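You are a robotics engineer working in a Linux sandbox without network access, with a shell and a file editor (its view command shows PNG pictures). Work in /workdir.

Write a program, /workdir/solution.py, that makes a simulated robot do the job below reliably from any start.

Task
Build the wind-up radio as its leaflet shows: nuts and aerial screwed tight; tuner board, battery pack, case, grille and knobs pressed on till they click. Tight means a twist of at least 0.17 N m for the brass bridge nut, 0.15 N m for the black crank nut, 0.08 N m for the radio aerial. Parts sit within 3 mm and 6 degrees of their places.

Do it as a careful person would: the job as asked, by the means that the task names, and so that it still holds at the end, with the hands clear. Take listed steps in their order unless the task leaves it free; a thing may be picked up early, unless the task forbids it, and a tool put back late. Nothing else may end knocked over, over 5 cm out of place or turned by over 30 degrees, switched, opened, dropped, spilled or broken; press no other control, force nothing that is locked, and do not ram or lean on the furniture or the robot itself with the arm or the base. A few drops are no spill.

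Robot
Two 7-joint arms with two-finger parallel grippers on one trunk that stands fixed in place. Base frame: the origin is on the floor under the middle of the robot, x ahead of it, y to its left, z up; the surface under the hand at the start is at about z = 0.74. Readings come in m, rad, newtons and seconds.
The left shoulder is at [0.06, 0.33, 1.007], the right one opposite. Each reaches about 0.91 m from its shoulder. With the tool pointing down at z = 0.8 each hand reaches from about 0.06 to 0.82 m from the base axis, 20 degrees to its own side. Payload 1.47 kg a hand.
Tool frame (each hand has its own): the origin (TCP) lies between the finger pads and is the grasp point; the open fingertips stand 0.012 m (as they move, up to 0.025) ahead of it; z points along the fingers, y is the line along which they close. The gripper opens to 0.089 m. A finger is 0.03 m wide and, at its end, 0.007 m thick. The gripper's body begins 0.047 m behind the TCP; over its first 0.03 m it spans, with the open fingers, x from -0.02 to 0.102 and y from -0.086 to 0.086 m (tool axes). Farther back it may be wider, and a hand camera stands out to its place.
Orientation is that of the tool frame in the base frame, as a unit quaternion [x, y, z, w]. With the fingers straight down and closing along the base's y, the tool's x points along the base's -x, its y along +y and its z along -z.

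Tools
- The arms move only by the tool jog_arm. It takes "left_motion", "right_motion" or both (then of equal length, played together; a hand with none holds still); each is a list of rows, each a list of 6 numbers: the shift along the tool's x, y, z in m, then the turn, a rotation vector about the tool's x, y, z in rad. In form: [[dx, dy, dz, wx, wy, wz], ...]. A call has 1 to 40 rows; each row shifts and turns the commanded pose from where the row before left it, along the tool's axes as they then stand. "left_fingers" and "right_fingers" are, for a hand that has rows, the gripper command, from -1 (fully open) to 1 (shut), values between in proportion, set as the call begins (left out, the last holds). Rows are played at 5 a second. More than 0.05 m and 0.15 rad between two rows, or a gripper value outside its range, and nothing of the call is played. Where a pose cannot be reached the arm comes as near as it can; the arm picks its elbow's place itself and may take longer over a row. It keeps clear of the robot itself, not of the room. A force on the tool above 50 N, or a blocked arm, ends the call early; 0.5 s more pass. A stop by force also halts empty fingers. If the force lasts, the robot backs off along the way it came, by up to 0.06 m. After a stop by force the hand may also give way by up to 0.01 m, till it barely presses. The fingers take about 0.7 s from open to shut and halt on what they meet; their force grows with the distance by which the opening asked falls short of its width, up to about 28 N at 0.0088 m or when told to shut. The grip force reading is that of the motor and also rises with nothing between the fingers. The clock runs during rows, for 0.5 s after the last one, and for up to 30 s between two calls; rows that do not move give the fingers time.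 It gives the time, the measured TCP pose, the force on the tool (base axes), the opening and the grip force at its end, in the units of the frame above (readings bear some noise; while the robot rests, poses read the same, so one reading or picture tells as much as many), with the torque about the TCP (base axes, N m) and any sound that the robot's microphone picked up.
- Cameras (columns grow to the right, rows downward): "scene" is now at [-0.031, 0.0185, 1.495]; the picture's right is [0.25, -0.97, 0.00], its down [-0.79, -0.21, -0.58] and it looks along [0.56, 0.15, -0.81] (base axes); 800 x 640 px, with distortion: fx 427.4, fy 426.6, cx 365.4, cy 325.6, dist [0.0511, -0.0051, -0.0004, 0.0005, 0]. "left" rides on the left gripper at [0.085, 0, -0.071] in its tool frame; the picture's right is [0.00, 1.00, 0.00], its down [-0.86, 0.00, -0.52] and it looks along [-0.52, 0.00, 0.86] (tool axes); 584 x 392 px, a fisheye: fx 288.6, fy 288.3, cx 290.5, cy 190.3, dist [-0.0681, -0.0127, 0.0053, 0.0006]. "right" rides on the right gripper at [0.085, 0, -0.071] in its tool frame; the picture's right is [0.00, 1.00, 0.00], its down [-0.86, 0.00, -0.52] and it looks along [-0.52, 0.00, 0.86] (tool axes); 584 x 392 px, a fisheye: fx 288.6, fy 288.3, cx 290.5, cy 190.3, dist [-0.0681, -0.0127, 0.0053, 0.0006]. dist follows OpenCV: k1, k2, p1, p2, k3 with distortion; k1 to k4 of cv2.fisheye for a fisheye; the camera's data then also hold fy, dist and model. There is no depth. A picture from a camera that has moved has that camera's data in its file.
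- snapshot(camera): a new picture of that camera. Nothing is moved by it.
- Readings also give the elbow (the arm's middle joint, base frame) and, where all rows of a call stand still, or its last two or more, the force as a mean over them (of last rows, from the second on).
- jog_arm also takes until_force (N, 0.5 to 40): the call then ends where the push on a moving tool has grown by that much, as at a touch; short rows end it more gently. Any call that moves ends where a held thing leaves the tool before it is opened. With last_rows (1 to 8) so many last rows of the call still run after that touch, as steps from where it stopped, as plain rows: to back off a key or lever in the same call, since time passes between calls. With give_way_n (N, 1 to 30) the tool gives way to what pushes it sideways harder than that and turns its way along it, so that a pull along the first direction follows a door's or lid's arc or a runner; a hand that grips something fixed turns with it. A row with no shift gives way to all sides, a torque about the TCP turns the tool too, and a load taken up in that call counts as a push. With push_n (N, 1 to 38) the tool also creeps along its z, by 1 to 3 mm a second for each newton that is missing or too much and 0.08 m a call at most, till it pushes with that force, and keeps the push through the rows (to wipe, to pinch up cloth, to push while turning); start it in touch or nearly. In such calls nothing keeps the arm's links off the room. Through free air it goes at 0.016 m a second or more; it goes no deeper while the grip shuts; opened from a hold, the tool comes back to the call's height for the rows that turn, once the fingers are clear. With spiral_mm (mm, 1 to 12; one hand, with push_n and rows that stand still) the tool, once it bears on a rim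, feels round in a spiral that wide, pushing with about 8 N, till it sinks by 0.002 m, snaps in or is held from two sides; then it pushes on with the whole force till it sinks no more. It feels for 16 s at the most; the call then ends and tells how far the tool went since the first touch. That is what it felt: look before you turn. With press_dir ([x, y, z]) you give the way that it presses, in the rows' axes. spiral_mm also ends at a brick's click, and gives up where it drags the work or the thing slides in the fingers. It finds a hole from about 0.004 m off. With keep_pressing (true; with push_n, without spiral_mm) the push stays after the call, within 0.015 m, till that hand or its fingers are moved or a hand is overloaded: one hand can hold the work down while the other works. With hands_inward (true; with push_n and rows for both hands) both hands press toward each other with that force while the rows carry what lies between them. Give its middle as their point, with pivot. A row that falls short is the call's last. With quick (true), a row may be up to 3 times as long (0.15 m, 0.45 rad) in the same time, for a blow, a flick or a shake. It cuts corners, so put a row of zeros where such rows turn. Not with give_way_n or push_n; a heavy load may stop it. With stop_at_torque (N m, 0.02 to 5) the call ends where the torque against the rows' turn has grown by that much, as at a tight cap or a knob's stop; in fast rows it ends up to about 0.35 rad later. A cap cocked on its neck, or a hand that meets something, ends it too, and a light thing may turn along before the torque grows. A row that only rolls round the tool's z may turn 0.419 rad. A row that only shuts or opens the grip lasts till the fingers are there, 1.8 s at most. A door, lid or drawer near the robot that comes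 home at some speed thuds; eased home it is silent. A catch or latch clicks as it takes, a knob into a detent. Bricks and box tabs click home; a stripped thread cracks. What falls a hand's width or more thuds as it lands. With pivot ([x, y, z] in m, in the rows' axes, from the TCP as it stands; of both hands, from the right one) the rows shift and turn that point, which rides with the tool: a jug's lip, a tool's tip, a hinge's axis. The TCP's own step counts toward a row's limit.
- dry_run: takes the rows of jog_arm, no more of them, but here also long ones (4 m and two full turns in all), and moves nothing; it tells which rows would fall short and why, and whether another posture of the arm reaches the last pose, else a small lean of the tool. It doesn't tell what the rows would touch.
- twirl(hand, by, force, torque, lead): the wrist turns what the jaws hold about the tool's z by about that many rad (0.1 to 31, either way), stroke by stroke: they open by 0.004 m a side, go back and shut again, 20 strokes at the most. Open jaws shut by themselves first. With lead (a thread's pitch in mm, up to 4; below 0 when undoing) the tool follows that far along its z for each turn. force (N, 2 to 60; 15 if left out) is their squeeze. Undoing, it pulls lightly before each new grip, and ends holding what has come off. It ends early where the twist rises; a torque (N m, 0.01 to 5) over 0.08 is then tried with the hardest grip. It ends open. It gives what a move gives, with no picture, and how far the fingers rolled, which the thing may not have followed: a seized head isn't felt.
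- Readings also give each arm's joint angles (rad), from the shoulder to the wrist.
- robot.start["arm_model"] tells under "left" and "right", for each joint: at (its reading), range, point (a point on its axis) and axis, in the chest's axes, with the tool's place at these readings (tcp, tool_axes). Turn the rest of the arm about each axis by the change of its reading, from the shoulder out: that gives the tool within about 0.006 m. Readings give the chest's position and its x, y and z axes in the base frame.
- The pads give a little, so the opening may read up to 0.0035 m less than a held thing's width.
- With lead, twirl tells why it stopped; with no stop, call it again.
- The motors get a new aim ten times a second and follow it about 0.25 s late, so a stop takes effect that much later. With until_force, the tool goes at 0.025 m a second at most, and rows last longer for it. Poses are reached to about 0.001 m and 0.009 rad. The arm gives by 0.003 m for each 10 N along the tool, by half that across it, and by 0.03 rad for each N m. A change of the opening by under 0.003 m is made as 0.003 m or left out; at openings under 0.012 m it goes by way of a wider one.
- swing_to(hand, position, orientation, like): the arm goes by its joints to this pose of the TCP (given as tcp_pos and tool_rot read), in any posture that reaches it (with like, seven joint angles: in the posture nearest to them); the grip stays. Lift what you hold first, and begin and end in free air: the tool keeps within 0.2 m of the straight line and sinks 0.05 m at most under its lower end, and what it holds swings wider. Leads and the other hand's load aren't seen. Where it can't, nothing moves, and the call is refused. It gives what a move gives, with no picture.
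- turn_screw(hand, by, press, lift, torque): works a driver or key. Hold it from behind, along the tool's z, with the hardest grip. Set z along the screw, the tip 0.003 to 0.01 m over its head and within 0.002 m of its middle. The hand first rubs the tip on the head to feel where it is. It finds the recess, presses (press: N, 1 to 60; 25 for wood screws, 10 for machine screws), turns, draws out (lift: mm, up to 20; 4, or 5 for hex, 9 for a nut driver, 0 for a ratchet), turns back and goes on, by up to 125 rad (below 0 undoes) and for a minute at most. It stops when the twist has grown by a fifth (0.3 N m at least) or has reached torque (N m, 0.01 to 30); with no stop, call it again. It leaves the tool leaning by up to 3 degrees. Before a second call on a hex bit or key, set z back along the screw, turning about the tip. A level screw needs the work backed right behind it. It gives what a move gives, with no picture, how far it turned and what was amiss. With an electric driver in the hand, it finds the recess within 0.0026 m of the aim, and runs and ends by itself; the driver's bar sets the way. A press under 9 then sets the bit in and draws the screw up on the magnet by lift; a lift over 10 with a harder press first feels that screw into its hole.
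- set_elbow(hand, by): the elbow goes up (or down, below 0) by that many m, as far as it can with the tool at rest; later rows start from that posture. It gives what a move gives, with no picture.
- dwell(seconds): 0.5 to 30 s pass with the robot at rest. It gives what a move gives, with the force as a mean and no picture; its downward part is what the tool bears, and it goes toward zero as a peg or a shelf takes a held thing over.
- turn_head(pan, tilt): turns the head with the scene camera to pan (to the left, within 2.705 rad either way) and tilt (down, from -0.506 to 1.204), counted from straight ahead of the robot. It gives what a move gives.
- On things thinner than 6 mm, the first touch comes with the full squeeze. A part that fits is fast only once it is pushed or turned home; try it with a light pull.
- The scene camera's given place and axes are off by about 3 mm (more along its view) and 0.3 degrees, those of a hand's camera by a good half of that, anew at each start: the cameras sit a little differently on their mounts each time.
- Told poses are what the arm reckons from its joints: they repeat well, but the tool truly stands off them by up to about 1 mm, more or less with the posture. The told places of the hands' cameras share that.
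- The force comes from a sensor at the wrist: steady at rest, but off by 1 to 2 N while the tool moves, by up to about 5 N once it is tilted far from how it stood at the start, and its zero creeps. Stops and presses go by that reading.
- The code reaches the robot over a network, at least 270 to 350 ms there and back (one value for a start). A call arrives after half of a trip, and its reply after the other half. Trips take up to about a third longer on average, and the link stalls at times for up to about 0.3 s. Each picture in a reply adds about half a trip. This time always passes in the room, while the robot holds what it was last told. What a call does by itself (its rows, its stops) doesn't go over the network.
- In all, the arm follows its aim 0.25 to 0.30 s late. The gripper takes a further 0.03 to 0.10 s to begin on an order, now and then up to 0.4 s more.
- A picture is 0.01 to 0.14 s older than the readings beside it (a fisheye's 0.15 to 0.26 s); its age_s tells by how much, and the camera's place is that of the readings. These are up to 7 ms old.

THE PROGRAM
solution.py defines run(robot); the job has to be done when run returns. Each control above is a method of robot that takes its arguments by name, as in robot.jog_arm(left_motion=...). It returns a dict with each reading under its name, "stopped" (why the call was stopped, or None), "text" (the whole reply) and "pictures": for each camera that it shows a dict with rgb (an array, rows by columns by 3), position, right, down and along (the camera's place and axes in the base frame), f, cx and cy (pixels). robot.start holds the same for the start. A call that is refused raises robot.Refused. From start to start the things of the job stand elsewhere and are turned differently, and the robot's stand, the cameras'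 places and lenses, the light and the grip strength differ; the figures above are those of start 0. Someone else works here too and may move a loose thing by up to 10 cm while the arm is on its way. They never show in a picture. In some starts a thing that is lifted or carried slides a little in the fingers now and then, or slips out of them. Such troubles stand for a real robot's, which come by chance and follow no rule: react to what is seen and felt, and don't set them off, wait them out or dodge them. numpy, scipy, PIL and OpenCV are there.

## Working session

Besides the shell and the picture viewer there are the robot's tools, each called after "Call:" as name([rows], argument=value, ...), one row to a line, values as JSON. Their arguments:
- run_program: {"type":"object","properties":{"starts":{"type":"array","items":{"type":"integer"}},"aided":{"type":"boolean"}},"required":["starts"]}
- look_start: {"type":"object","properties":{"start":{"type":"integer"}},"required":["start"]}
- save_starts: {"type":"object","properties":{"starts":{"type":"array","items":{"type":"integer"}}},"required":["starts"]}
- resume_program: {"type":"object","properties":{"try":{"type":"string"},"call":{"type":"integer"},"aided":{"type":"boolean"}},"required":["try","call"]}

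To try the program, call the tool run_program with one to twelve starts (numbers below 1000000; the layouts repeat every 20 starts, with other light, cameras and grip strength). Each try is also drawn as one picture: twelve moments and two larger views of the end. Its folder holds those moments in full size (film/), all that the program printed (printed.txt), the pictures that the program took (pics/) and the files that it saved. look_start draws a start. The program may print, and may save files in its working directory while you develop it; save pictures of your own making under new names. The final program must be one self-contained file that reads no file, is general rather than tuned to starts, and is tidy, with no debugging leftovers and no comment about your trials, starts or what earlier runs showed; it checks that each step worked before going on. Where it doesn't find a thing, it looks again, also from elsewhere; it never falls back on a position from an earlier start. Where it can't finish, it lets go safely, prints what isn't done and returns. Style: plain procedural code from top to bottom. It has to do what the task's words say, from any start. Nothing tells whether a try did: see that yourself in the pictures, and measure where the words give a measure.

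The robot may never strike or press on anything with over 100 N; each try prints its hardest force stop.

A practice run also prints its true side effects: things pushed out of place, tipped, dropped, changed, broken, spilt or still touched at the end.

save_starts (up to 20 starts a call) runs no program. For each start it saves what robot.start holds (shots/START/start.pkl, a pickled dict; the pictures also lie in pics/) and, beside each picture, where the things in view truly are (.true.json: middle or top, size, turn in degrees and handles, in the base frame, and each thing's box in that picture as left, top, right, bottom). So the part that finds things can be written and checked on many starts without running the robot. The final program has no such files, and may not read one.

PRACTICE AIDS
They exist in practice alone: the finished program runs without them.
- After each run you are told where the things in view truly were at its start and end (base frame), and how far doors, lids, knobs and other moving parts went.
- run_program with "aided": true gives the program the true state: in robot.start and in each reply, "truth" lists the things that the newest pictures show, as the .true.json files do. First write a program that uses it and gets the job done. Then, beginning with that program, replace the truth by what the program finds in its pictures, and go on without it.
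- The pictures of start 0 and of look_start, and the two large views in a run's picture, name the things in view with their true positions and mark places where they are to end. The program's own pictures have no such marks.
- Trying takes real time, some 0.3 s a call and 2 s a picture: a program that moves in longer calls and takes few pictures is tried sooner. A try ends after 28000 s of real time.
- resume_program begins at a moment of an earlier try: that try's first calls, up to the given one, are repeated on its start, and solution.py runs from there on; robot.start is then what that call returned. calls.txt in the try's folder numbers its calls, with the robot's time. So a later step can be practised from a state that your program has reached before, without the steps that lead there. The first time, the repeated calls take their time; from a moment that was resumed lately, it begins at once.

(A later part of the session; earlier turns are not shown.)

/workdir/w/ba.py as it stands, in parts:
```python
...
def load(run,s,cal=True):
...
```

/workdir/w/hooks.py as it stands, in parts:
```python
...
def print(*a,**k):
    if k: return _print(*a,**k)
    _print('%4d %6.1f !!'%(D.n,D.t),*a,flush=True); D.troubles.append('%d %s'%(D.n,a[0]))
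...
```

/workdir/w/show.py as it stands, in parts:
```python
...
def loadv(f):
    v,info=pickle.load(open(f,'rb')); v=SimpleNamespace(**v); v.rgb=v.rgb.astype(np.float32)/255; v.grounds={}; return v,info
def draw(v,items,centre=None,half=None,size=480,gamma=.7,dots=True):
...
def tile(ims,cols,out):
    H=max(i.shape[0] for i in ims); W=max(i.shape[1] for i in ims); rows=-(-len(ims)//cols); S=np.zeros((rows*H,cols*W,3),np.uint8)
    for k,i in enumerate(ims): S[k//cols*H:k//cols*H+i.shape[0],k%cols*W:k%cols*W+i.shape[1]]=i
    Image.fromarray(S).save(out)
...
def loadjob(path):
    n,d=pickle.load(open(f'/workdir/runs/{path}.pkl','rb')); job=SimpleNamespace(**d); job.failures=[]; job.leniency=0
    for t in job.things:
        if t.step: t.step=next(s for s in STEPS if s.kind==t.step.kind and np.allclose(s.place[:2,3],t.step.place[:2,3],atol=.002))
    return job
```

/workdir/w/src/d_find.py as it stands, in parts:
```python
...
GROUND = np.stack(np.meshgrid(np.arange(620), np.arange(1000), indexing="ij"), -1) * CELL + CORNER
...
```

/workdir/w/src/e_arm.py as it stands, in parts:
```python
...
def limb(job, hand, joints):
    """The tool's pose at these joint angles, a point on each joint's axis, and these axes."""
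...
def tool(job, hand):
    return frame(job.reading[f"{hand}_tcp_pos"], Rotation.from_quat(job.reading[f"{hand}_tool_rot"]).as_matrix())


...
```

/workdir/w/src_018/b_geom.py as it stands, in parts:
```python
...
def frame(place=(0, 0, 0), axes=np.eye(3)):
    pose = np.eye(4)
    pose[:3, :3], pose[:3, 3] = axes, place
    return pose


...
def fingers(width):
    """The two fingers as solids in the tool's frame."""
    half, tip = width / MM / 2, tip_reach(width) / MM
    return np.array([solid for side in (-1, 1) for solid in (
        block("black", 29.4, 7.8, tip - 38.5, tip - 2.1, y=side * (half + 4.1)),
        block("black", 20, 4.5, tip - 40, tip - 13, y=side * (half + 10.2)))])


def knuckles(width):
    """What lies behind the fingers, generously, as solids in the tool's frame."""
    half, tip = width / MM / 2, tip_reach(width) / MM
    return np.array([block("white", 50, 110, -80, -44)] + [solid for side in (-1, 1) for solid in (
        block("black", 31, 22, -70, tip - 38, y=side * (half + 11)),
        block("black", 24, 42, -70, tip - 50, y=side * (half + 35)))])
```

View /workdir/w/a.png

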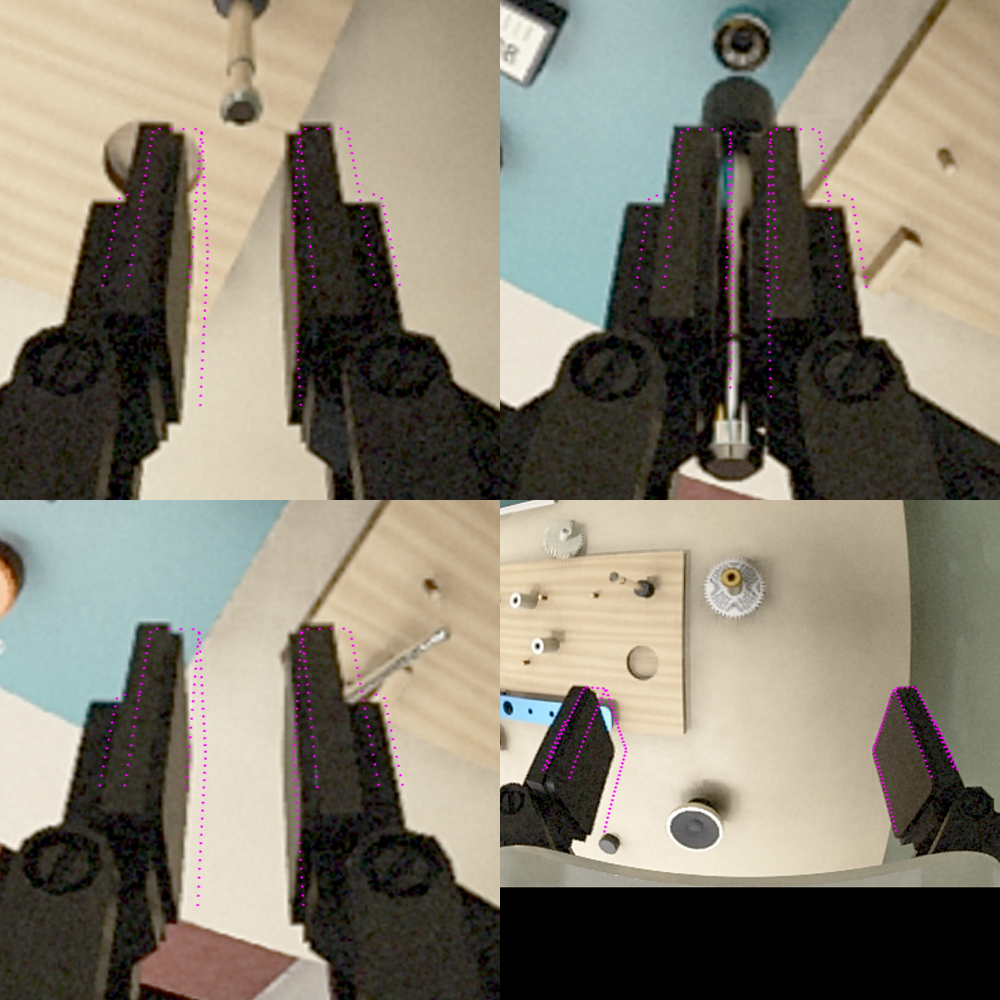

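```bash
cd /workdir/w; cat > t55.py <<'E'
from show import *
def cam2(view):
    bare = SimpleNamespace(**{**vars(view), "screens": [(knuckles(view.width), view.tool)]})
    pose, s = max((fit(fingers(view.width), view.tool @ frame(np.array(start) * MM), [bare], np.array([4 * MM] * 3 + [1e-5] * 3), reaches=(10, 8, 6, 4, 3, 2, 2))
                   for start in [(0,0,0),*itertools.product((-3, 3), repeat=3)]), key=lambda found: found[1])
    return (view.tool[:3, 3] - pose[:3, 3]) @ view.tool[:3, :3],s
t0=time.time()
for d in sorted(glob.glob('../runs/02[14]_*')):
    fs=sorted(glob.glob(d+'/v/*_look[0-7].pkl'))[:8]; o=''
    for k in (0,4):
        R=[cam2(loadv(f)[0]) for f in fs[k:k+4]]; E=np.array([r[0] for r in R])*1e3
        o+=' %s sd%s s%.2f'%(np.median(E,0).round(1),E.std(0).round(1),np.mean([r[1] for r in R]))
    print(d[8:],o)
print(time.time()-t0)
E
python3 t55.py
```

```text
021_start41  [-0.  -0.  -0.1] sd[0. 0. 0.] s0.60 [ 0.  -0.  -0.2] sd[0.  0.  0.1] s0.72
021_start45  [ 0.   0.  -0.2] sd[0.1 0.  0. ] s0.58 [ 0.   0.  -0.2] sd[0.  0.  0.1] s0.64
021_start47  [-0.   0.   0.1] sd[0.1 0.  0.1] s0.54 [-0.   0.  -0.1] sd[0. 0. 0.] s0.68
021_start51  [-0. -0.  0.] sd[0. 0. 0.] s0.61 [ 0.   0.  -0.1] sd[0. 0. 0.] s0.65
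021_start53  [-0.  -0.  -0.1] sd[0.1 0.  0. ] s0.62 [ 0.  -0.  -0.1] sd[0. 0. 0.] s0.65
021_start54  [ 0.  -0.  -0.4] sd[0.  0.  0.1] s0.63 [ 0. -0. -0.] sd[0. 0. 0.] s0.65
021_start55  [-0. -0.  0.] sd[0. 0. 0.] s0.56 [-0.  -0.   0.1] sd[0. 0. 0.] s0.60
021_start56  nan sdnan snan nan sdnan snan
021_start57  [ 0.   0.  -0.1] sd[0. 0. 0.] s0.59 [-0. -0.  0.] sd[0.  0.  0.1] s0.58
021_start58  [ 0.   0.  -0.4] sd[0. 0. 0.] s0.67 [ 0.  0. -0.] sd[0. 0. 0.] s0.63
021_start59  [ 0.  -0.  -0.1] sd[0.  0.  0.1] s0.57 [-0.  0. -0.] sd[0. 0. 0.] s0.61
021_start69  [ 0.1  0.  -0.2] sd[0.  0.  0.1] s0.54 [-0. -0. -0.] sd[0. 0. 0.] s0.65
024_start60  [ 0.  0. -0.] sd[0. 0. 0.] s0.57 [ 0.   0.  -0.1] sd[0.1 0.  0.1] s0.49
024_start62  [ 0.  0. -0.] sd[0. 0. 0.] s0.59 [-0.  -0.   0.1] sd[0.1 0.  0.1] s0.59
024_start63  [-0.  -0.  -0.1] sd[0.  0.  0.1] s0.68 [ 0. -0.  0.] sd[0.  0.  0.1] s0.59
024_start64  [ 0. -0.  0.] sd[0.  0.  0.1] s0.61 [ 0.  -0.  -0.3] sd[0.  0.  0.1] s0.66
024_start65  [ 0.  0. -0.] sd[0.  0.  0.1] s0.61 [ 0.  -0.  -0.2] sd[0.  0.  0.1] s0.55
024_start67  [-0.1 -0.   0. ] sd[0.1 0.  0.2] s0.46 [ 0. -0.  0.] sd[0.  0.  0.1] s0.56
024_start68  [ 0.   0.  -0.3] sd[0.  0.  0.1] s0.62 [-3.3  2.4  3.4] sd[0.  0.  0.1] s0.57
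024_start70  [ 0.  -0.  -0.1] sd[0. 0. 0.] s0.66 [ 0.  -0.  -0.1] sd[0. 0. 0.] s0.62
024_start72  [ 0. -0. -0.] sd[0. 0. 0.] s0.67 [ 0.1 -0.  -0.1] sd[0.  0.  0.1] s0.59
024_start76  [ 0.   0.  -0.1] sd[0.  0.  0.1] s0.60 [-0.  -0.   0.1] sd[0.  0.  0.1] s0.55
024_start77  [-0.  -0.  -0.1] sd[0. 0. 0.] s0.64 [ 0.  -0.  -0.5] sd[0. 0. 0.] s0.70
024_start89  [ 0.   0.  -0.1] sd[0. 0. 0.] s0.67 [ 0.  -0.  -0.1] sd[0. 0. 0.] s0.72
41.97994303703308
numpy/_core/fromnumeric.py:3860: RuntimeWarning: Mean of empty slice.
  return _methods._mean(a, axis=axis, dtype=dtype,
numpy/_core/_methods.py:144: RuntimeWarning: invalid value encountered in scalar divide
  ret = ret.dtype.type(ret / rcount)
numpy/_core/_methods.py:222: RuntimeWarning: Degrees of freedom <= 0 for slice
  ret = _var(a, axis=axis, dtype=dtype, out=out, ddof=ddof,
numpy/_core/_methods.py:180: RuntimeWarning: invalid value encountered in divide
  arrmean = um.true_divide(arrmean, div, out=arrmean,
numpy/_core/_methods.py:214: RuntimeWarning: invalid value encountered in scalar divide
  ret = ret.dtype.type(ret / rcount)
```

```bash
cd /workdir/w; cat > t56.py <<'E'
from show import *
R={}
for d in sorted(glob.glob('../runs/0[12]*/s0.pkl')):
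    try: job=loadjob(d[8:-4])
    except Exception: continue
    s=int(d.split('start')[1].split('/')[0]); ys=GROUND[job.table][:,1]
    edge=np.where(job.table,GROUND[...,1],0).min(1); edge=edge[edge<-.3]
    R.setdefault(s%20,[]).append('%.3f/%.3f'%(ys.min(),np.median(edge) if len(edge) else 0))
for s in range(20):
    st=pickle.load(open(f'../shots/{s}/start.pkl','rb'))
    print(s,'elbow',np.round(st['right_elbow'],3),R.get(s,[])[-5:])
job=loadjob('024_start60/s1'); np.set_printoptions(precision=3)
for j in ([0.72,-0.41,-0.18,2.34,-0.26,0.88,-1.56],[1.26, -0.248, -0.712, 2.014, -0.166, 1.319, -2.538],[0.02,-.63,.03,1.8,0,1.22,0]):
    T,P,A=limb(job,'right',np.array(j)); print(P[3],A[3],P[5]-FOREARM[0]*A[4])
E
python3 t56.py; grep -n "def find_table" -A22 src/d_find.py; grep -n "^GROUND\|^CELL" src/*.py
```

```text
0 elbow [ 0.08 -0.37  1.3 ] ['-0.420/-0.420', '-0.424/-0.424']
1 elbow [ 0.1  -0.52  1.24] ['-0.628/-0.628', '-0.628/-0.628', '-0.628/-0.628']
2 elbow [ 0.1  -0.41  1.29] ['-0.476/-0.476', '-0.472/-0.472']
3 elbow [ 0.03 -0.41  1.29] ['-0.524/-0.524', '-0.524/-0.524', '-0.528/-0.526']
4 elbow [ 0.08 -0.35  1.3 ] ['-0.576/-0.576', '-0.576/-0.574']
5 elbow [ 0.07 -0.48  1.26] ['-0.624/-0.624', '-0.624/-0.624', '-0.628/-0.626', '-0.628/-0.626']
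6 elbow [ 0.04 -0.53  1.23] ['-0.628/-0.626']
7 elbow [ 0.16 -0.29  1.29] ['-0.424/-0.424', '-0.424/-0.424', '-0.424/-0.424']
8 elbow [ 0.09 -0.43  1.29] ['-0.476/-0.474', '-0.476/-0.476']
9 elbow [ 0.08 -0.35  1.3 ] ['-0.576/-0.576', '-0.576/-0.576', '-0.576/-0.576', '-0.576/-0.576']
10 elbow [ 0.04 -0.41  1.29] ['-0.476/-0.476', '-0.476/-0.476']
11 elbow [ 0.02 -0.45  1.28] ['-0.628/-0.626', '-0.624/-0.624']
12 elbow [ 0.08 -0.46  1.27] ['-0.524/-0.524', '-0.524/-0.524', '-0.524/-0.524']
13 elbow [ 0.06 -0.48  1.26] ['-0.576/-0.576', '-0.576/-0.576']
14 elbow [ 0.02 -0.46  1.27] ['-0.524/-0.524', '-0.524/-0.524', '-0.528/-0.528']
15 elbow [ 0.09 -0.45  1.28] ['-0.524/-0.524', '-0.524/-0.524']
16 elbow [ 0.08 -0.32  1.3 ] ['-0.424/-0.424', '-0.424/-0.424']
17 elbow [ 0.09 -0.41  1.29] ['-0.524/-0.524', '-0.524/-0.524', '-0.524/-0.524']
18 elbow [ 0.06 -0.49  1.26] ['-0.624/-0.624', '-0.628/-0.628']
19 elbow [ 0.04 -0.39  1.3 ] ['-0.524/-0.524']
[ 0.014 -0.383  1.296] [-0.525  0.848  0.071] [ 0.04  -0.373  1.369]
[ 0.082 -0.372  1.301] [-0.527  0.835  0.16 ] [ 0.105 -0.372  1.375]
[-0.07  -0.331  1.275] [-0.044  0.999 -0.018] [-0.101 -0.331  1.346]
127:def find_table(views):
128-    """The cells of the ground that the table top covers."""
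129-    for view in views:
130-        study(view, (GROUND[..., 0] > 0.25) & (length(GROUND) < 0.9), [])
131-    likeness = [np.log(view.odds[:, STUFFS.index("table")] / view.odds[:, STUFFS.index("room")]) for view in views]
132-    top = cv2.morphologyEx(np.uint8(from_above(views, likeness, layers([])[0]) > 1), cv2.MORPH_OPEN, np.ones((7, 7)))
133-    outline = max(cv2.findContours(top, cv2.RETR_EXTERNAL, cv2.CHAIN_APPROX_NONE)[0], key=cv2.contourArea)
134-    return cv2.fillConvexPoly(np.zeros(GROUND.shape[:2], np.uint8), 2 * cv2.convexHull(outline), 1) > 0
135-
136-
137-def open_ground(table, leaflet):
138-    """Where on the ground loose things are looked for: not at the table's far edges, nor behind the leaflet."""
139-    rows, columns = np.nonzero(table)
140-    allowed = np.zeros_like(table)
141-    allowed[max(rows.min() - 10, 0):rows.max() - 30, columns.min() + 12:columns.max() - 30] = True
142-    if leaflet:
143-        across, along = np.moveaxis((GROUND - leaflet.pose[:2, 3]) @ unit(leaflet.pose[:2, :2].T).T, -1, 0)
144-        allowed &= (np.abs(across) > 0.225 + np.maximum(along, 0) / 2) | (along < -0.085)
145-    return allowed
146-
147-
148-def likely_places(kind, views, allowed, things, count):
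149-    """The places on the ground, or on what stands there, where most unexplained colour of this kind of thing shows."""
src/d_find.py:5:CELL = 2 * MM
src/d_find.py:7:GROUND = np.stack(np.meshgrid(np.arange(620), np.arange(1000), indexing="ij"), -1) * CELL + CORNER
```

```bash
cd /workdir/w; sed -n '/==== 4 /,/==== end spacer/p' ../runs/024_start63/log.txt | grep -v " \. " | cut -c1-170 | head -40; echo;  sed -n '/==== 9 /,/==== end battery/p' ../runs/024_start76/log.txt | grep -v " \. " | cut -c1-170 | head -50; grep -h contacts ../runs/024*/log.txt | awk '{print $4}' | sort | uniq -c
```

```text
 260  470.8 ==== 4 spacer
 291  521.4 recognised spacer[604. 140. 780.] tilt72 c1.3 s0.44?; missing []
 291  521.4 recognised missing []
 291  521.4 examine [0.6  0.14 0.78] 0.05
 309  551.0 recognised spacer[600. 122. 760.] tilt90 c0.2 s0.65?; missing []
 309  551.0 plan failed spacer[600. 122. 760.] tilt90 c0.2 s0.65?
 309  551.0 !! spacer: no way was found to take the spacer
 309  551.0 examine [0.6  0.12 0.76] 0.05 0.0
 325  584.0 recognised missing ['spacer']
 325  584.0 examine [0.6  0.12 0.76] 0.13 0.3
 335  602.9 recognised battery[501. 103. 747.] tilt90 c2.3 s0.57?; knob[484. 166. 748.] tilt0 c2.3 s0.74?; brass nut[520.  41. 747.] tilt0 c1.9 s0.82?; spacer[607. 140. 7
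 335  602.9 plan failed spacer[607. 140. 778.] tilt103 c1.1 s0.50?
 335  602.9 !! spacer: no way was found to take the spacer
 335  602.9 examine [0.61 0.14 0.78] 0.05 0.3
 352  639.6 recognised missing ['spacer']
 352  639.6 examine [0.61 0.14 0.78] 0.13 0.6
 362  658.8 recognised battery[501. 103. 747.] tilt90 c1.5 s0.58?; knob[483. 166. 748.] tilt0 c2.2 s0.68?; spacer[610. 137. 778.] tilt96 c1.6 s0.39?; missing []
 362  658.8 plan failed spacer[610. 137. 778.] tilt96 c1.6 s0.39?
 362  658.8 !! spacer: no way was found to take the spacer
 362  658.8 look_elsewhere
 388  712.3 recognised missing ['spacer']
 388  712.3 recognised missing ['spacer']
 388  712.3 examine [ 0.48 -0.36  0.76] 0.05
 405  746.8 recognised missing ['spacer']
 405  746.8 recognised missing ['spacer']
 405  746.8 recognised missing ['spacer']
 405  746.8 examine [ 0.5  -0.24  0.76] 0.05
 407  757.9 POSTURE right [ 0.59  0.03 -0.26  2.12 -0.26  1.08 -1.11] [ 0.32  0.03  0.02  2.12 -0.27  1.08 -1.09]
 413  766.2 POSTURE right [-0.05  0.06  0.11  2.09  0.24  1.12  0.99] [ 0.18  0.06 -0.12  2.08  0.26  1.13  0.98]
 423  777.3 recognised missing ['spacer']
 423  777.3 recognised missing ['spacer']
 423  777.3 recognised missing ['spacer']
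 423  777.3 examine [ 0.53 -0.32  0.76] 0.05
 439  805.4 recognised missing ['spacer']
 439  805.4 recognised missing ['spacer']
 439  805.4 recognised spacer[419. -51. 757.] tilt0 c-0.2 s0.68?; missing []
 439  805.4 examine [ 0.42 -0.05  0.76] 0.05
 457  836.2 recognised spacer[418. -51. 758.] tilt0 c1.4 s0.78?; missing []
 457  836.2 plan spacer[404.  70. 757.] tilt0 c1.3 s0.69 left cost 1.6  w16 th0 tip[ 0.  0. 20.] pick 0 2s
 465  852.8 refit spacer[404.  69. 758.] tilt0 c0.5 s0.76 [-0.4 -0.8  0. ]

 487  854.2 ==== 9 battery
 487  854.2 examine [0.42 0.1  0.75] 0.05 0.0
 506  884.3 recognised battery[425. 103. 747.] tilt90 c1.6 s0.39?; missing []
 506  884.3 contacts True
 506  884.3 plan battery[425. 103. 747.] tilt90 c1.6 s0.39 left cost 6.4  w28 th50 tip[-6.  0. 35.] pick -40 1s
 511  892.3 refit battery[423.  98. 747.] tilt90 c0.8 s0.63 [-2.  -4.3  0. ]
 519  905.1 load battery 0.47 [3.3  3.71 3.71] [ 0.3 -0.1 -0.2] [0.  1.5 0.1]
 519  905.1 radio 0.63 [-0.9 -0.   0. ] [-0.   0.  -0.2]
 522  908.7 load battery 0.39 [3.4  3.57 3.57] [ 0.1 -0.  -0.1] [ 0.  -0.1  0.1]
 522  908.7 radio 0.64 [ 0.   0.2 -0. ] [-0.   0.   0.1]
 525  912.1 load battery 0.54 [3.22 3.9  3.9 ] [-0.6  0.   0.6] [-0.  -3.5 -0.3]
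 525  912.1 radio 0.61 [-0.1  0.  -0. ] [ 0.   0.  -0.1]
 528  915.5 load battery 0.52 [2.81 3.08 3.6 ] [-2.2 -0.   1.9] [ 0.   1.5 -0. ]
 528  915.5 radio 0.66 [-0.1  0.1 -0. ] [ 0.   0.  -0.1]
 530  918.6 height 19.6
 531  920.6 height 3.2
 531  920.6 height 3.2
 532  922.5 !! battery: the battery met no clip, so it is upside down
 536  928.4 load battery 0.59 [4.19 4.17 4.17] [-0.2 -0.1 -0.1] [ 0.  -0.3 -0. ]
 540  935.4 examine [0.42 0.1  0.75] 0.05 0.0
 557  957.9 recognised battery[426. 106. 747.] tilt90 c2.2 s0.47?; missing []
 557  957.9 contacts True
 557  957.9 plan battery[426. 106. 747.] tilt90 c2.2 s0.47 left cost 9.5  w28 th50 tip[-6.  0. 35.] pick -40 13s
 560  977.9 POSTURE left [0.01 0.   0.12 2.22 0.72 1.23 0.96] [ 0.34  0.   -0.21  2.22  0.72  1.23  0.96]
 564  981.5 refit battery[426. 104. 746.] tilt90 c0.9 s0.73 [-0.5 -1.3 -0.2]
 572  994.2 load battery 0.55 [2.95 3.89 3.88] [-1.  -0.1 -2.1] [-0. -1.  0.]
 572  994.2 radio 0.62 [-0.2  0.  -0. ] [-0.   0.  -0.1]
 575  997.8 load battery 0.48 [3.37 3.29 3.6 ] [ 0.1 -0.1  0. ] [-0.   0.2  0. ]
 575  997.8 radio 0.66 [ 0.4 -0.4 -0. ] [0.  0.  0.1]
 576  999.9 height 20.0
 577 1001.4 height 12.9
 577 1001.4 height 12.9
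 579 1005.5 height 6.9
 579 1005.5 height 6.9
 582 1012.1 ==== end battery True 158s
     20 True
```

```bash
cd /workdir/w; grep -m8 "recognised" ../runs/024_start63/log.txt | sed 's/[a-z ]*\(chassis\|case\|rack\|leaflet\|gear\|knob\|nut\|grille\|tuner\|battery\|crank\|aerial\|speaker\|bridge\|drum\|dynamo\)\[[^;]*;//g' | cut -c1-220; python3 - <<'E'
from show import *
for f in ('0511_pick0','0564_pick0'):
    v,i=loadv(f'../runs/024_start76/v/{f}.pkl'); print(i['after'][:3,2])
ims=[]
for f in sorted(glob.glob('../runs/024_start63/v/0335_look*')):
    v,i=loadv(f); it=[(SHAPES[k],P) for k,P in i['things'] if k=='spacer']
    ims.append(draw(v,it,np.array([.607,.14,.778]),.06,420))
for f in sorted(glob.glob('../runs/024_start63/v/*_look[4-7].pkl'))[:4][1:]:
    v,i=loadv(f); ims.append(draw(v,[],np.array([.418,-.051,.757]),.06,420))
tile(ims,3,'a.png')
E
```

```text
  31   53.8 missing ['spacer', 'spacer']
  31   53.8 recognised missing ['spacer', 'spacer']
  48  108.7 missing ['spacer', 'spacer']
  66  134.9 missing ['spacer', 'spacer']
  66  134.9 recognised missing ['spacer', 'spacer']
  66  134.9 recognised missing ['spacer', 'spacer']
  84  169.6 recognised missing ['spacer', 'spacer']
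  84  169.6 recognised missing ['spacer', 'spacer']
[ 0.37  0.93 -0.  ]
[0.38 0.93 0.  ]
```

View /workdir/w/a.png

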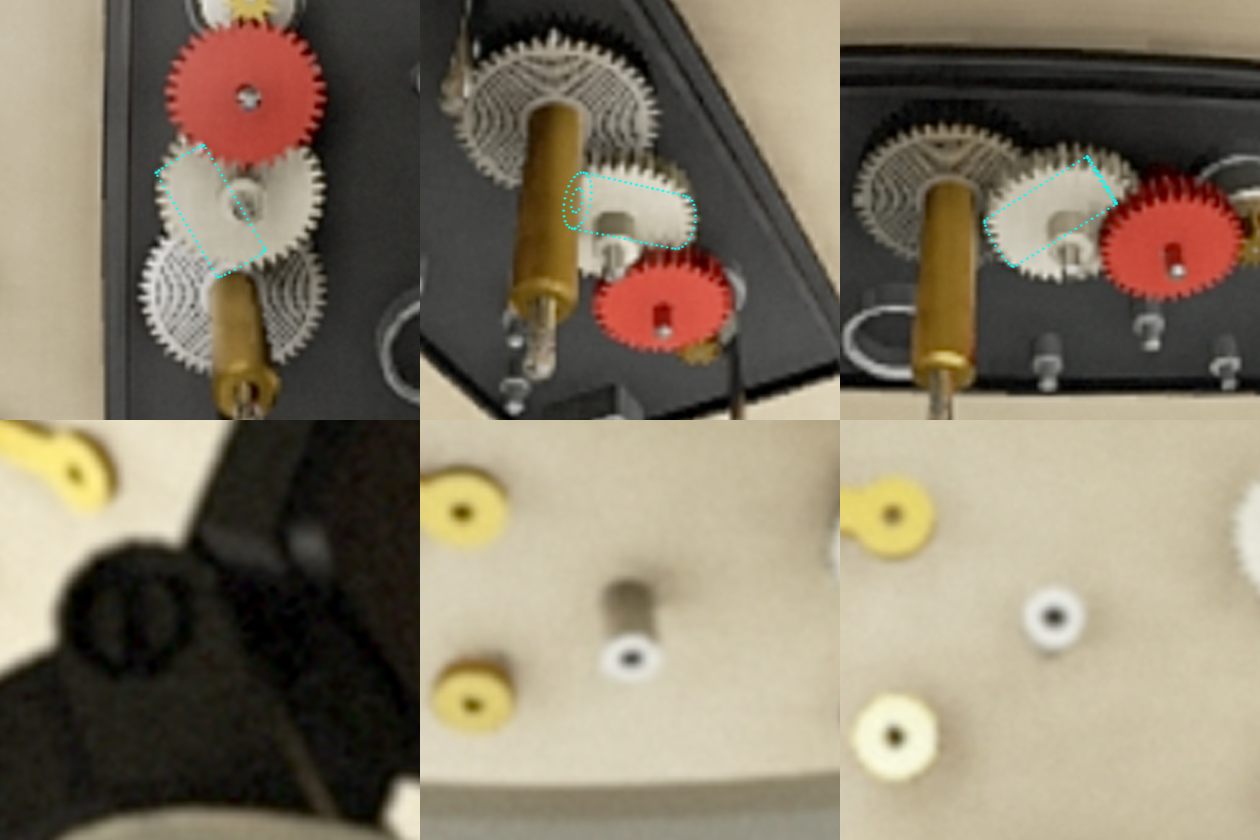

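```bash
cd /workdir/w; sed -n '1,126p;148,375p' src/d_find.py
```

```text
# ---------------------------------------------------------------------------------------------------- finding

CELL = 2 * MM
CORNER = np.array([-0.1, -0.9])
GROUND = np.stack(np.meshgrid(np.arange(620), np.arange(1000), indexing="ij"), -1) * CELL + CORNER
FURNISHINGS = ("chassis", "case", "rack", "leaflet")
AERIAL_IN_RACK = frame([0.1, 0.052, 5 * MM])
LEAFLET_LEAN = np.radians(60)
FLAT = np.array([8 * MM, 8 * MM, 0.5 * MM, 1e-4, 1e-4, 0.1])
TWINS = {"chassis": [2], "case": [2], "rack": [2], "bridge": [2], "tuner": [2],
         "brass nut": [0], "black nut": [0], "knob": [0], "grille": [0]}
TELLTALES = {"drum": ["grey", "brass"], "speaker": ["black", "steel"], "dynamo": ["black", "steel", "brass"],
             "aerial": ["black"], "tuner": ["green", "brass"]}
# The ways in which a thing rests on a flat top, as turns in degrees about its x and y.
RESTS = {"dynamo": [(0, 90), (0, 128), (0, 180)], "red gear": [(0, 64), (0, 180)], "drum": [(0, 105)],
         "cream gear": [(0, 46), (0, 125), (0, 180)], "spacer": [(0, 90)], "speaker": [(0, 74), (0, 180)],
         "knob": [(0, 90), (0, 180)], "brass nut": [(0, 90), (0, 180)], "black nut": [(0, 90), (0, 180)],
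         "grille": [(0, 180)], "aerial": [(0, 93)], "crank": [(90, 0), (-90, 0), (0, 160)],
         "tuner": [(109, 0), (-101, 0), (90, 0), (0, 90), (0, -90)], "battery": [(0, 90), (90, 0), (0, 180)], "bridge": [(90, 0)]}


def cells(points):
    index = np.rint((points[..., :2] - CORNER) / CELL).astype(int)
    return np.clip(index[..., 0], 0, GROUND.shape[0] - 1), np.clip(index[..., 1], 0, GROUND.shape[1] - 1)


def shades(view):
    """Brightness, redness and blueness of the view's rays, as logarithms beside those of the bare table near them."""
    rgb = cv2.GaussianBlur(view.rgb, (0, 0), 0.7)[::2, ::2]
    mix = np.array([[1 / 3, 1 / 3, 1 / 3], [1, -1, 0], [0, -1, 1]], np.float32).T
    logs = np.log(rgb + 0.02)[::2, ::2]
    bare = ((view.stuff == STUFFS.index("table")) & (view.depth > 0)).reshape(view.size)[::2, ::2, None]
    table = np.log([0.66, 0.58, 0.44])
    for step, spread in enumerate([*np.linspace([0.3, 0.12, 0.15], [0.2, 0.03, 0.04], 5),
                                   *np.linspace([0.2, 0.03, 0.035], [0.1, 0.025, 0.03], 4)]):
        weight = bare * np.exp(-0.5 * length((logs - table) @ mix / spread) ** 2)[..., None]
        sums = np.concatenate([weight * logs, weight], -1).astype(np.float32)
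        sums = sums.mean((0, 1)) if step < 5 else cv2.GaussianBlur(sums, (0, 0), 31 - 3 * step)
        table = (sums[..., :3] + 0.01 * table) / (sums[..., 3:] + 0.01)
    table = cv2.resize(np.exp(table).astype(np.float32) - 0.02, view.size[::-1])
    return (np.log(rgb / table + 0.12) @ mix).reshape(-1, 3)


def colour_odds(shade):
    """For each shade and each stuff, how well they go together."""
    odds = []
    for rows in COLOURS.values():
        rows = np.array(rows, np.float32) / 100
        spread = rows[:, [4, 5, 5]]
        apart = sum(((shade[:, i, None] - rows[:, i + 1]) / spread[:, i]) ** 2 for i in range(3))
        odds.append((1 + apart / 8) ** -5.5 @ (rows[:, 0] / spread.prod(1)))
    return np.stack(odds, 1) + 1


def blank(view, rays, spread):
    view.depth[cv2.dilate(np.uint8(rays).reshape(view.size), np.ones((spread, spread))).ravel() > 0] = 0


def paint(view, kind, pose):
    """Notes in the view which of its rays this thing accounts for. The leaflet's pictures count for nothing."""
    if kind == "leaflet":
        blank(view, np.isfinite(cast_at(SHAPES[kind], pose, view.eye, view.lines)[0]), 9)
        foot = (view.eye[:2] + view.lines[:, :2] * view.depth[:, None] - pose[:2, 3]) @ unit(pose[:2, :2].T).T
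        return blank(view, (np.abs(foot[:, 0]) < 0.225) & (foot[:, 1] > -0.075) & (view.stuff == STUFFS.index("table")), 3)
    way = middle(kind, pose) - view.eye
    cone = np.sqrt(1 - (RADII[kind] / length(way)) ** 2) if length(way) > RADII[kind] else -1
    rays = np.flatnonzero((view.lines @ unit(way) > cone) & (view.depth > 0))
    distance, stuff = cast_at(SHAPES[kind], pose, view.eye, view.lines[rays])
    front = distance < view.depth[rays]
    view.depth[rays[front]] = distance[front]
    view.stuff[rays[front]] = stuff[front]


def study(view, table, things):
    """Casts a ray through every second pixel, and notes what is known to lie there and what the colour says."""
    places = np.stack(np.meshgrid(np.arange(0.0, view.rgb.shape[1], 2), np.arange(0.0, view.rgb.shape[0], 2)), -1)
    view.size, places = places.shape[:2], places.reshape(-1, 2)
    view.lines = sight_lines(view, places).astype(np.float32)
    view.depth = (TABLE - 5 * MM - view.eye[2]) / np.minimum(view.lines[:, 2], -0.01)
    on_table = table[cells(view.eye + view.lines * view.depth[:, None])]
    view.stuff = np.where(on_table, STUFFS.index("table"), STUFFS.index("room"))
    view.depth[~on_table] = 1
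    view.depth[~in_picture(view, places)] = 0
    for screen in view.screens:
        blank(view, np.isfinite(cast_at(*screen, view.eye, view.lines)[0]), 3)
    for thing in things:
        paint(view, thing.kind, thing.pose)
    shade = shades(view)
    steepness = cv2.morphologyEx(shade.reshape(*view.size, 3), cv2.MORPH_GRADIENT, cv2.getStructuringElement(1, (3, 3)))
    view.odds, view.purity = colour_odds(shade), 0.2 + 0.8 / (1 + (length(steepness).ravel() / 0.35) ** 2)


def gains(view, rays=slice(None), stuffs=slice(None)):
    """How much better each stuff would explain these rays' colours than what is known to lie there, or anything.

    Bright metal may mirror any colour, so little speaks against it."""
    odds = view.odds[rays]
    others = np.take_along_axis(odds, view.stuff[rays, None], 1) + 0.5 * odds.mean(1, keepdims=True)
    least = np.float32([{"steel": -0.5, "brass": -1.5}.get(stuff, -2.5) for stuff in STUFFS])
    return np.clip(np.log(odds[:, stuffs] / others), least[stuffs], 2.5)


def from_above(views, values, level):
    """The mean of the views' values (one for each ray) at these heights over every second cell of the ground."""
    points, total, weight = np.dstack([GROUND[::2, ::2], level]), 0, 1
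    for view, value in zip(views, values):
        if level.tobytes() not in view.grounds:
            places = pixels(view, points)
            view.grounds[level.tobytes()] = places / 2, in_picture(view, places) / length(points - view.eye) ** 4
        places, nearness = view.grounds[level.tobytes()]
        seen = (view.depth > 0).astype(np.float32)
        both = sample(np.stack([seen * value, seen], 1).reshape(*view.size, 2).astype(np.float32), places)
        total, weight = total + both[..., 0] * nearness, weight + both[..., 1] * nearness
    return total / weight


def layers(things):
    """How high a loose thing may lie over every second cell: on the broad tops, and on or among the built-in parts."""
    top = heights([thing for thing in things if thing.kind in ("chassis", "case", "rack") or thing.step])[::2, ::2]
    broad, narrow = (cv2.morphologyEx(top, cv2.MORPH_OPEN, np.ones((size, size))) for size in (15, 3))
    narrow = np.maximum(cv2.dilate(narrow * (narrow > broad + 0.012), np.ones((5, 5))), broad)
    return [broad, (broad + narrow) / 2, narrow] if any(thing.step for thing in things) else [broad]


def likely_places(kind, views, allowed, things, count):
    """The places on the ground, or on what stands there, where most unexplained colour of this kind of thing shows."""
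    stuffs = [STUFFS.index(stuff) for stuff in TELLTALES.get(kind, [STUFFS[int(SHAPES[kind][0, 7])]])]
    values = [np.maximum(gains(view, stuffs=stuffs).max(1), -0.1) * view.purity
              * ((view.stuff != STUFFS.index("room")) | (kind == "tuner")) for view in views]
    reach = np.sort(np.ptp(HULLS[kind], axis=0))[1] / (6 * CELL)
    levels, peaks = np.array(layers(things)), []
    for number, level in enumerate(levels):
        votes = from_above(views, values, level + (0.012 if number else 0.018))
        votes = cv2.GaussianBlur(votes, (0, 0), reach) - cv2.GaussianBlur(np.maximum(votes, 0), (0, 0), 2.5 * reach)
        votes *= allowed[::2, ::2] & ((level > levels[0]) | (number == 0))
        peaks.append(votes * (votes == widened(votes, max(2 * reach, 5) * CELL)))
    peaks = np.ravel(peaks)
    best = np.argsort(-peaks)[:count + len(levels) - 1]
    level, row, column = np.unravel_index(best[peaks[best] > max(peaks.max() / (2 * count), 0)], levels.shape)
    return np.column_stack([GROUND[2 * row, 2 * column], levels[level, row, column]])


def evidence(views, centre, radius, count):
    """About count rays that pass near the centre: their starts, directions, depths, gains and the areas they stand for."""
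    bundles = []
    for view in views:
        way = centre - view.eye
        rays = np.flatnonzero(view.lines @ unit(way) > length(way) / np.hypot(length(way), 1.1 * radius))
        seen = np.sum(view.depth[rays] > 0) * (2 * length(way) / view.focus[0] / radius) ** 2 / np.pi
        bundles.append((min(seen, 1) ** 2 / length(way), view, rays[view.depth[rays] > 0], length(way)))
    bundles = [bundle for bundle in sorted(bundles, key=lambda bundle: -bundle[0])[:4] if len(bundle[2])]
    columns = []
    for _, view, rays, distance in bundles:
        some = np.random.default_rng(0).permutation(rays)[:count // len(bundles)]
        area = (2 * distance / view.focus[0]) ** 2 * len(rays) / len(some) / len(bundles)
        columns.append((np.tile(view.eye, (len(some), 1)), view.lines[some], view.depth[some], gains(view, some),
                        area * view.purity[some]))
    return [np.concatenate(column).astype(np.float32) for column in zip(*columns)]


def merits(kind, poses, rays):
    """For each pose, the gain summed over the area that the thing would cover, and that area."""
    if not rays:
        return np.zeros(len(poses)), np.zeros(len(poses))
    starts, directions, depths, gain, areas = rays
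    sums = []
    for some in np.array_split(poses.astype(np.float32), len(poses) * len(gain) // 20000 + 1):
        distance, stuff = cast(SHAPES[kind], (starts - some[:, None, :3, 3]) @ some[:, :3, :3], directions @ some[:, :3, :3])
        covered = (distance < depths + 3 * MM) * areas
        sums.append([(covered * gain[np.arange(len(gain)), stuff]).sum(1), covered.sum(1)])
    return np.hstack(sums)


def rests(kind):
    return rot(np.radians([(x, y, 0) for x, y in [(0, 0), *RESTS.get(kind, [])]]))


def attitudes(kind):
    """A spread of the ways in which this kind of thing may lie."""
    if kind == "leaflet":
        return np.array([rot([0, 0, yaw - np.pi / 2]) @ rot([LEAFLET_LEAN, 0, 0]) for yaw in np.linspace(-0.4, 0.4, 9)])
    return np.array([rot([0, 0, yaw]) @ rest for rest in rests(kind) for yaw in np.linspace(
        0, 2 * np.pi, 4 if kind in ROUND and abs(rest[2, 2]) > 0.99 else 16, endpoint=False)])


def poses_at(kind, axes, places):
    """Poses with these axes, and with the middle over and the lowest point as high as these places."""
    hull = HULLS[kind] - MIDDLES[kind]
    poses = np.tile(np.eye(4), (len(axes), 1, 1))
    poses[:, :3, :3] = axes
    poses[:, :3, 3] = places - axes @ MIDDLES[kind] - np.outer((axes[:, 2] @ hull.T).min(1), UP)
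    return poses


def search(kind, views, place):
    """The few poses that suit the colours best for a thing that lies about here, by trial and selection."""
    random = np.random.default_rng(1)
    slim = np.ptp(HULLS[kind], axis=0).max() > 0.06
    rays = evidence(views, place + UP * min(RADII[kind], 0.03) * 0.6, (1.5 if slim else 1.3) * RADII[kind] + 6 * MM,
                    2000 if slim else 700)
    axes = attitudes(kind)
    places = place + axes @ MIDDLES[kind] * [1, 1, 0] * (kind == "tuner")
    loose = kind not in FURNISHINGS
    for size, keep in zip((1, 0.8, 0.6, 0.45, 0.3, 0.2, 0.12), (32, 16, 10, 6, 4, 3, 3)):
        brood = (len(axes), max((150 if loose else 70) // len(axes), 3))
        scatter = size * random.normal(size=(6, *brood)) * (np.arange(brood[1]) > 0)
        scatter[[2, 3, 4]] *= loose * (size < 1) * (random.random(brood) < 0.5)
        moves = scatter[:3].transpose(1, 2, 0) * [0.25 * RADII[kind], 0.25 * RADII[kind], 6 * MM]
        turns = scatter[3:].transpose(1, 2, 0) * [0.3, 0.3, 0.25]
        axes = (rot(turns.reshape(-1, 3)).reshape(*brood, 3, 3) @ axes[:, None]).reshape(-1, 3, 3)
        places = (places[:, None] + moves).reshape(-1, 3)
        merit = merits(kind, poses_at(kind, axes, places), rays)[0].reshape(brood)
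        best = (merit.argmax(1) + np.arange(brood[0]) * brood[1])[np.argsort(-merit.max(1))[:keep]]
        axes, places = axes[best], places[best]
    return poses_at(kind, axes, places), merit.max()


def heights(things, margin=0):
    """How high each cell of the ground is built up."""
    top = np.full(GROUND.shape[:2], TABLE, np.float32)
    for thing in things:
        (left, right), (low, high) = cells(np.percentile(carry(thing.pose, HULLS[thing.kind]), [0, 100], axis=0))
        patch = np.s_[max(left - 1, 0):right + 2, max(low - 1, 0):high + 2]
        drop = cast_at(SHAPES[thing.kind], thing.pose, np.insert(GROUND[patch], 2, 1.5, -1), -UP)[0]
        top[patch] = np.maximum(top[patch], 1.5 - drop)
        points = carry(thing.pose, HULLS[thing.kind])
        np.maximum.at(top, cells(points), points[:, 2].astype(np.float32))
    return widened(top, margin)


def widened(field, margin):
    size = 2 * int(round(margin / CELL)) + 1
    return cv2.dilate(field, cv2.getStructuringElement(cv2.MORPH_ELLIPSE, (size, size)))


def settled(kind, pose, floors):
    """The pose tipped into the nearest ways of resting, each set on the nearest floor."""
    ups = rests(kind)[:, 2]
    if kind in ROUND:
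        ups = ups @ rot([0, 0, np.arctan2(pose[2, 1], pose[2, 0]) + np.pi]).T
    poses = []
    for up in ups[sorted({0, *np.argsort(-ups @ pose[2, :3])[:2]})]:
        axis = np.cross(pose[:3, :3] @ up, UP) + 1e-9 * pose[:3, 0] * [1, 1, 0]
        angle = np.arctan2(length(axis), up @ pose[2, :3])
        if angle < 1.2 or up[2] > 0.99:
            level = turned(pose, unit(axis) * angle, middle(kind, pose))
            poses.append(raised(level, min(np.subtract(floors, bottom(kind, level)), key=abs)))
    return poses


def screens_near(kind, pose, others):
    """The solids and poses of those other things that may hide part of this one."""
    return [(SHAPES[other.kind], other.pose) for other in others
            if length(middle(other.kind, other.pose) - middle(kind, pose)) < RADII[other.kind] + RADII[kind] + 0.05]


def propped(kind, pose, floor, screens):
    """Whether the thing touches another one above its floor, so that it may lean."""
    hull = carry(pose, HULLS[kind])
    hull = hull[hull[:, 2] > floor + 4 * MM]
    return any(clearance(solids, carry(inverse(at), hull)).min(initial=1) < 3 * MM for solids, at in screens)


def refine(kind, pose, views, others):
    """Fits a roughly known pose to the edges, and settles it on a floor where that fits as well.

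    Gives the thing, with its merit and the share of its edges that were found."""
    centre = middle(kind, pose)
    rays = evidence(views, centre, RADII[kind] + 5 * MM, 4000)
    views = sorted((view for view in views if in_picture(view, pixels(view, centre))),
                   key=lambda view: length(view.eye - centre))[:5]
    screens = screens_near(kind, pose, others)
    starts = [pose] + [turned(pose, np.pi * pose[:3, axis], centre) for axis in TWINS.get(kind, [])]
    if kind == "leaflet" or not views:
        tries = [(pose, 0.5 * bool(kind == "leaflet"), 1)]
    elif kind in FURNISHINGS:
        tries = [(*fit(SHAPES[kind], start, views, FLAT, screens, reaches=(12, 8, 6, 4, 3, 2)), 1) for start in starts]
    else:
        tries, floors = [], floors_at(kind, centre, others)
        for start in starts:
            free, share = fit(SHAPES[kind], start, views, np.array([5 * MM] * 3 + [0.2] * 3), screens)
            if bottom(kind, free) > min(*floors, TABLE) - 4 * MM:
                tries.append((free, share, 1 if propped(kind, free, floors[0], screens) else 0.7))
            for level in settled(kind, free, floors):
                tries.append((*fit(SHAPES[kind], level, views, FLAT, screens, reaches=(6, 4, 3, 2, 2)),
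                              1.3 if tilt(level) < 0.01 else 1.15))
    poses, shares, bonus = map(np.array, zip(*tries))
    gain, area = merits(kind, poses, rays)
    merit = (gain + 5 * area * (shares - 0.35)) * bonus
    best = merit.argmax()
    return SimpleNamespace(kind=kind, pose=poses[best], merit=merit[best], share=shares[best],
                           colour=gain[best] / (area[best] + 1e-9), step=None, sure=False)


def floors_at(kind, place, others):
    """The heights on which a thing may rest about here: the table, the radio, or the rack's top, rails or holes.

    The tuner may also lie on its side with its board hanging over the table's edge."""
    for under in sorted((other for other in others if other.kind in ("rack", "chassis", "case")), key=lambda other: other.kind):
        _, _, _, _, top, *halves, _ = SHAPES[under.kind][0]
        if kind not in FURNISHINGS and (np.abs((place[:2] - under.pose[:2, 3]) @ under.pose[:2, :2]) < halves).all():
            steps = {"bridge": [0, 11.7], "speaker": [0, -9.3], "aerial": [0, -9.3]} if under.kind == "rack" else {}
            return under.pose[2, 3] + top + MM * np.array(steps.get(kind, [0]))
    return [TABLE, TABLE - 12.3 * MM] if kind == "tuner" else [TABLE]


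def offers(kind, views, allowed, others, count):
    """What the views offer as a thing of this kind at so many of its likeliest places."""
    trials = []
    for place in likely_places(kind, views, allowed, others, count):
        floors = floors_at(kind, place, others)
        trials += [search(kind, views, np.append(place[:2], floor)) for floor in (floors if place[2] < floors[0] + 5 * MM else place[2:])]
    least = max([merit for _, merit in trials] + [0]) / 4 - 2e-5
    return [refine(kind, poses[0], views, others) for poses, merit in trials if merit > least]


def colour(thing, views):
    """How well the colours speak for the thing, given what is already known to lie there."""
    gain, area = merits(thing.kind, thing.pose[None], evidence(views, middle(thing.kind, thing.pose), RADII[thing.kind], 3000))
    return gain[0] / (area[0] + 1e-9)


def overlap(thing, other):
    """Whether two things would be well inside each other."""
    if length(middle(thing.kind, thing.pose) - middle(other.kind, other.pose)) > RADII[thing.kind] + RADII[other.kind]:
        return False
    return any(np.mean(clearance(SHAPES[outer.kind], carry(inverse(outer.pose) @ inner.pose, HULLS[inner.kind])) < -MM) > 0.06
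               or clearance(SHAPES[outer.kind], carry(inverse(outer.pose), middle(inner.kind, inner.pose))) < -MM
               for inner, outer in ((thing, other), (other, thing)))


def identify(kinds, views, allowed, things, count, hints=(), margin=0.0):
    """Adds to the things those of these kinds that the views show. Where two claim one place, the better fit has it.

    hints are kinds and poses that are worth a try. Gives the kinds that are still missing."""
    kinds = list(kinds)
    claims = [claim for kind in dict.fromkeys(kinds) for claim in offers(kind, views, allowed, things, count)]
    claims += [refine(kind, pose, views, things) for kind, pose in hints if kind in kinds]
    for claim in sorted(claims, key=lambda claim: -claim.merit):
        if (claim.kind in kinds and credible(claim, margin) and colour(claim, views) > min(claim.colour / 2, claim.colour) - 0.1
                and not any(overlap(claim, other) for other in things if other.kind not in FURNISHINGS and not other.step)):
            kinds.remove(claim.kind)
            things.append(claim)
            for view in views:
                paint(view, claim.kind, claim.pose)
    return kinds


def credible(thing, margin=0.0):
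    """Whether enough of a thing's colours and edges were seen. Wood and steel show few of either."""
    least = {"rack": 2.4, "aerial": 2.4, "dynamo": 2.6}.get(thing.kind, 3.3)
    return thing.share > 0.2 and thing.colour + 5 * thing.share > least + margin
```

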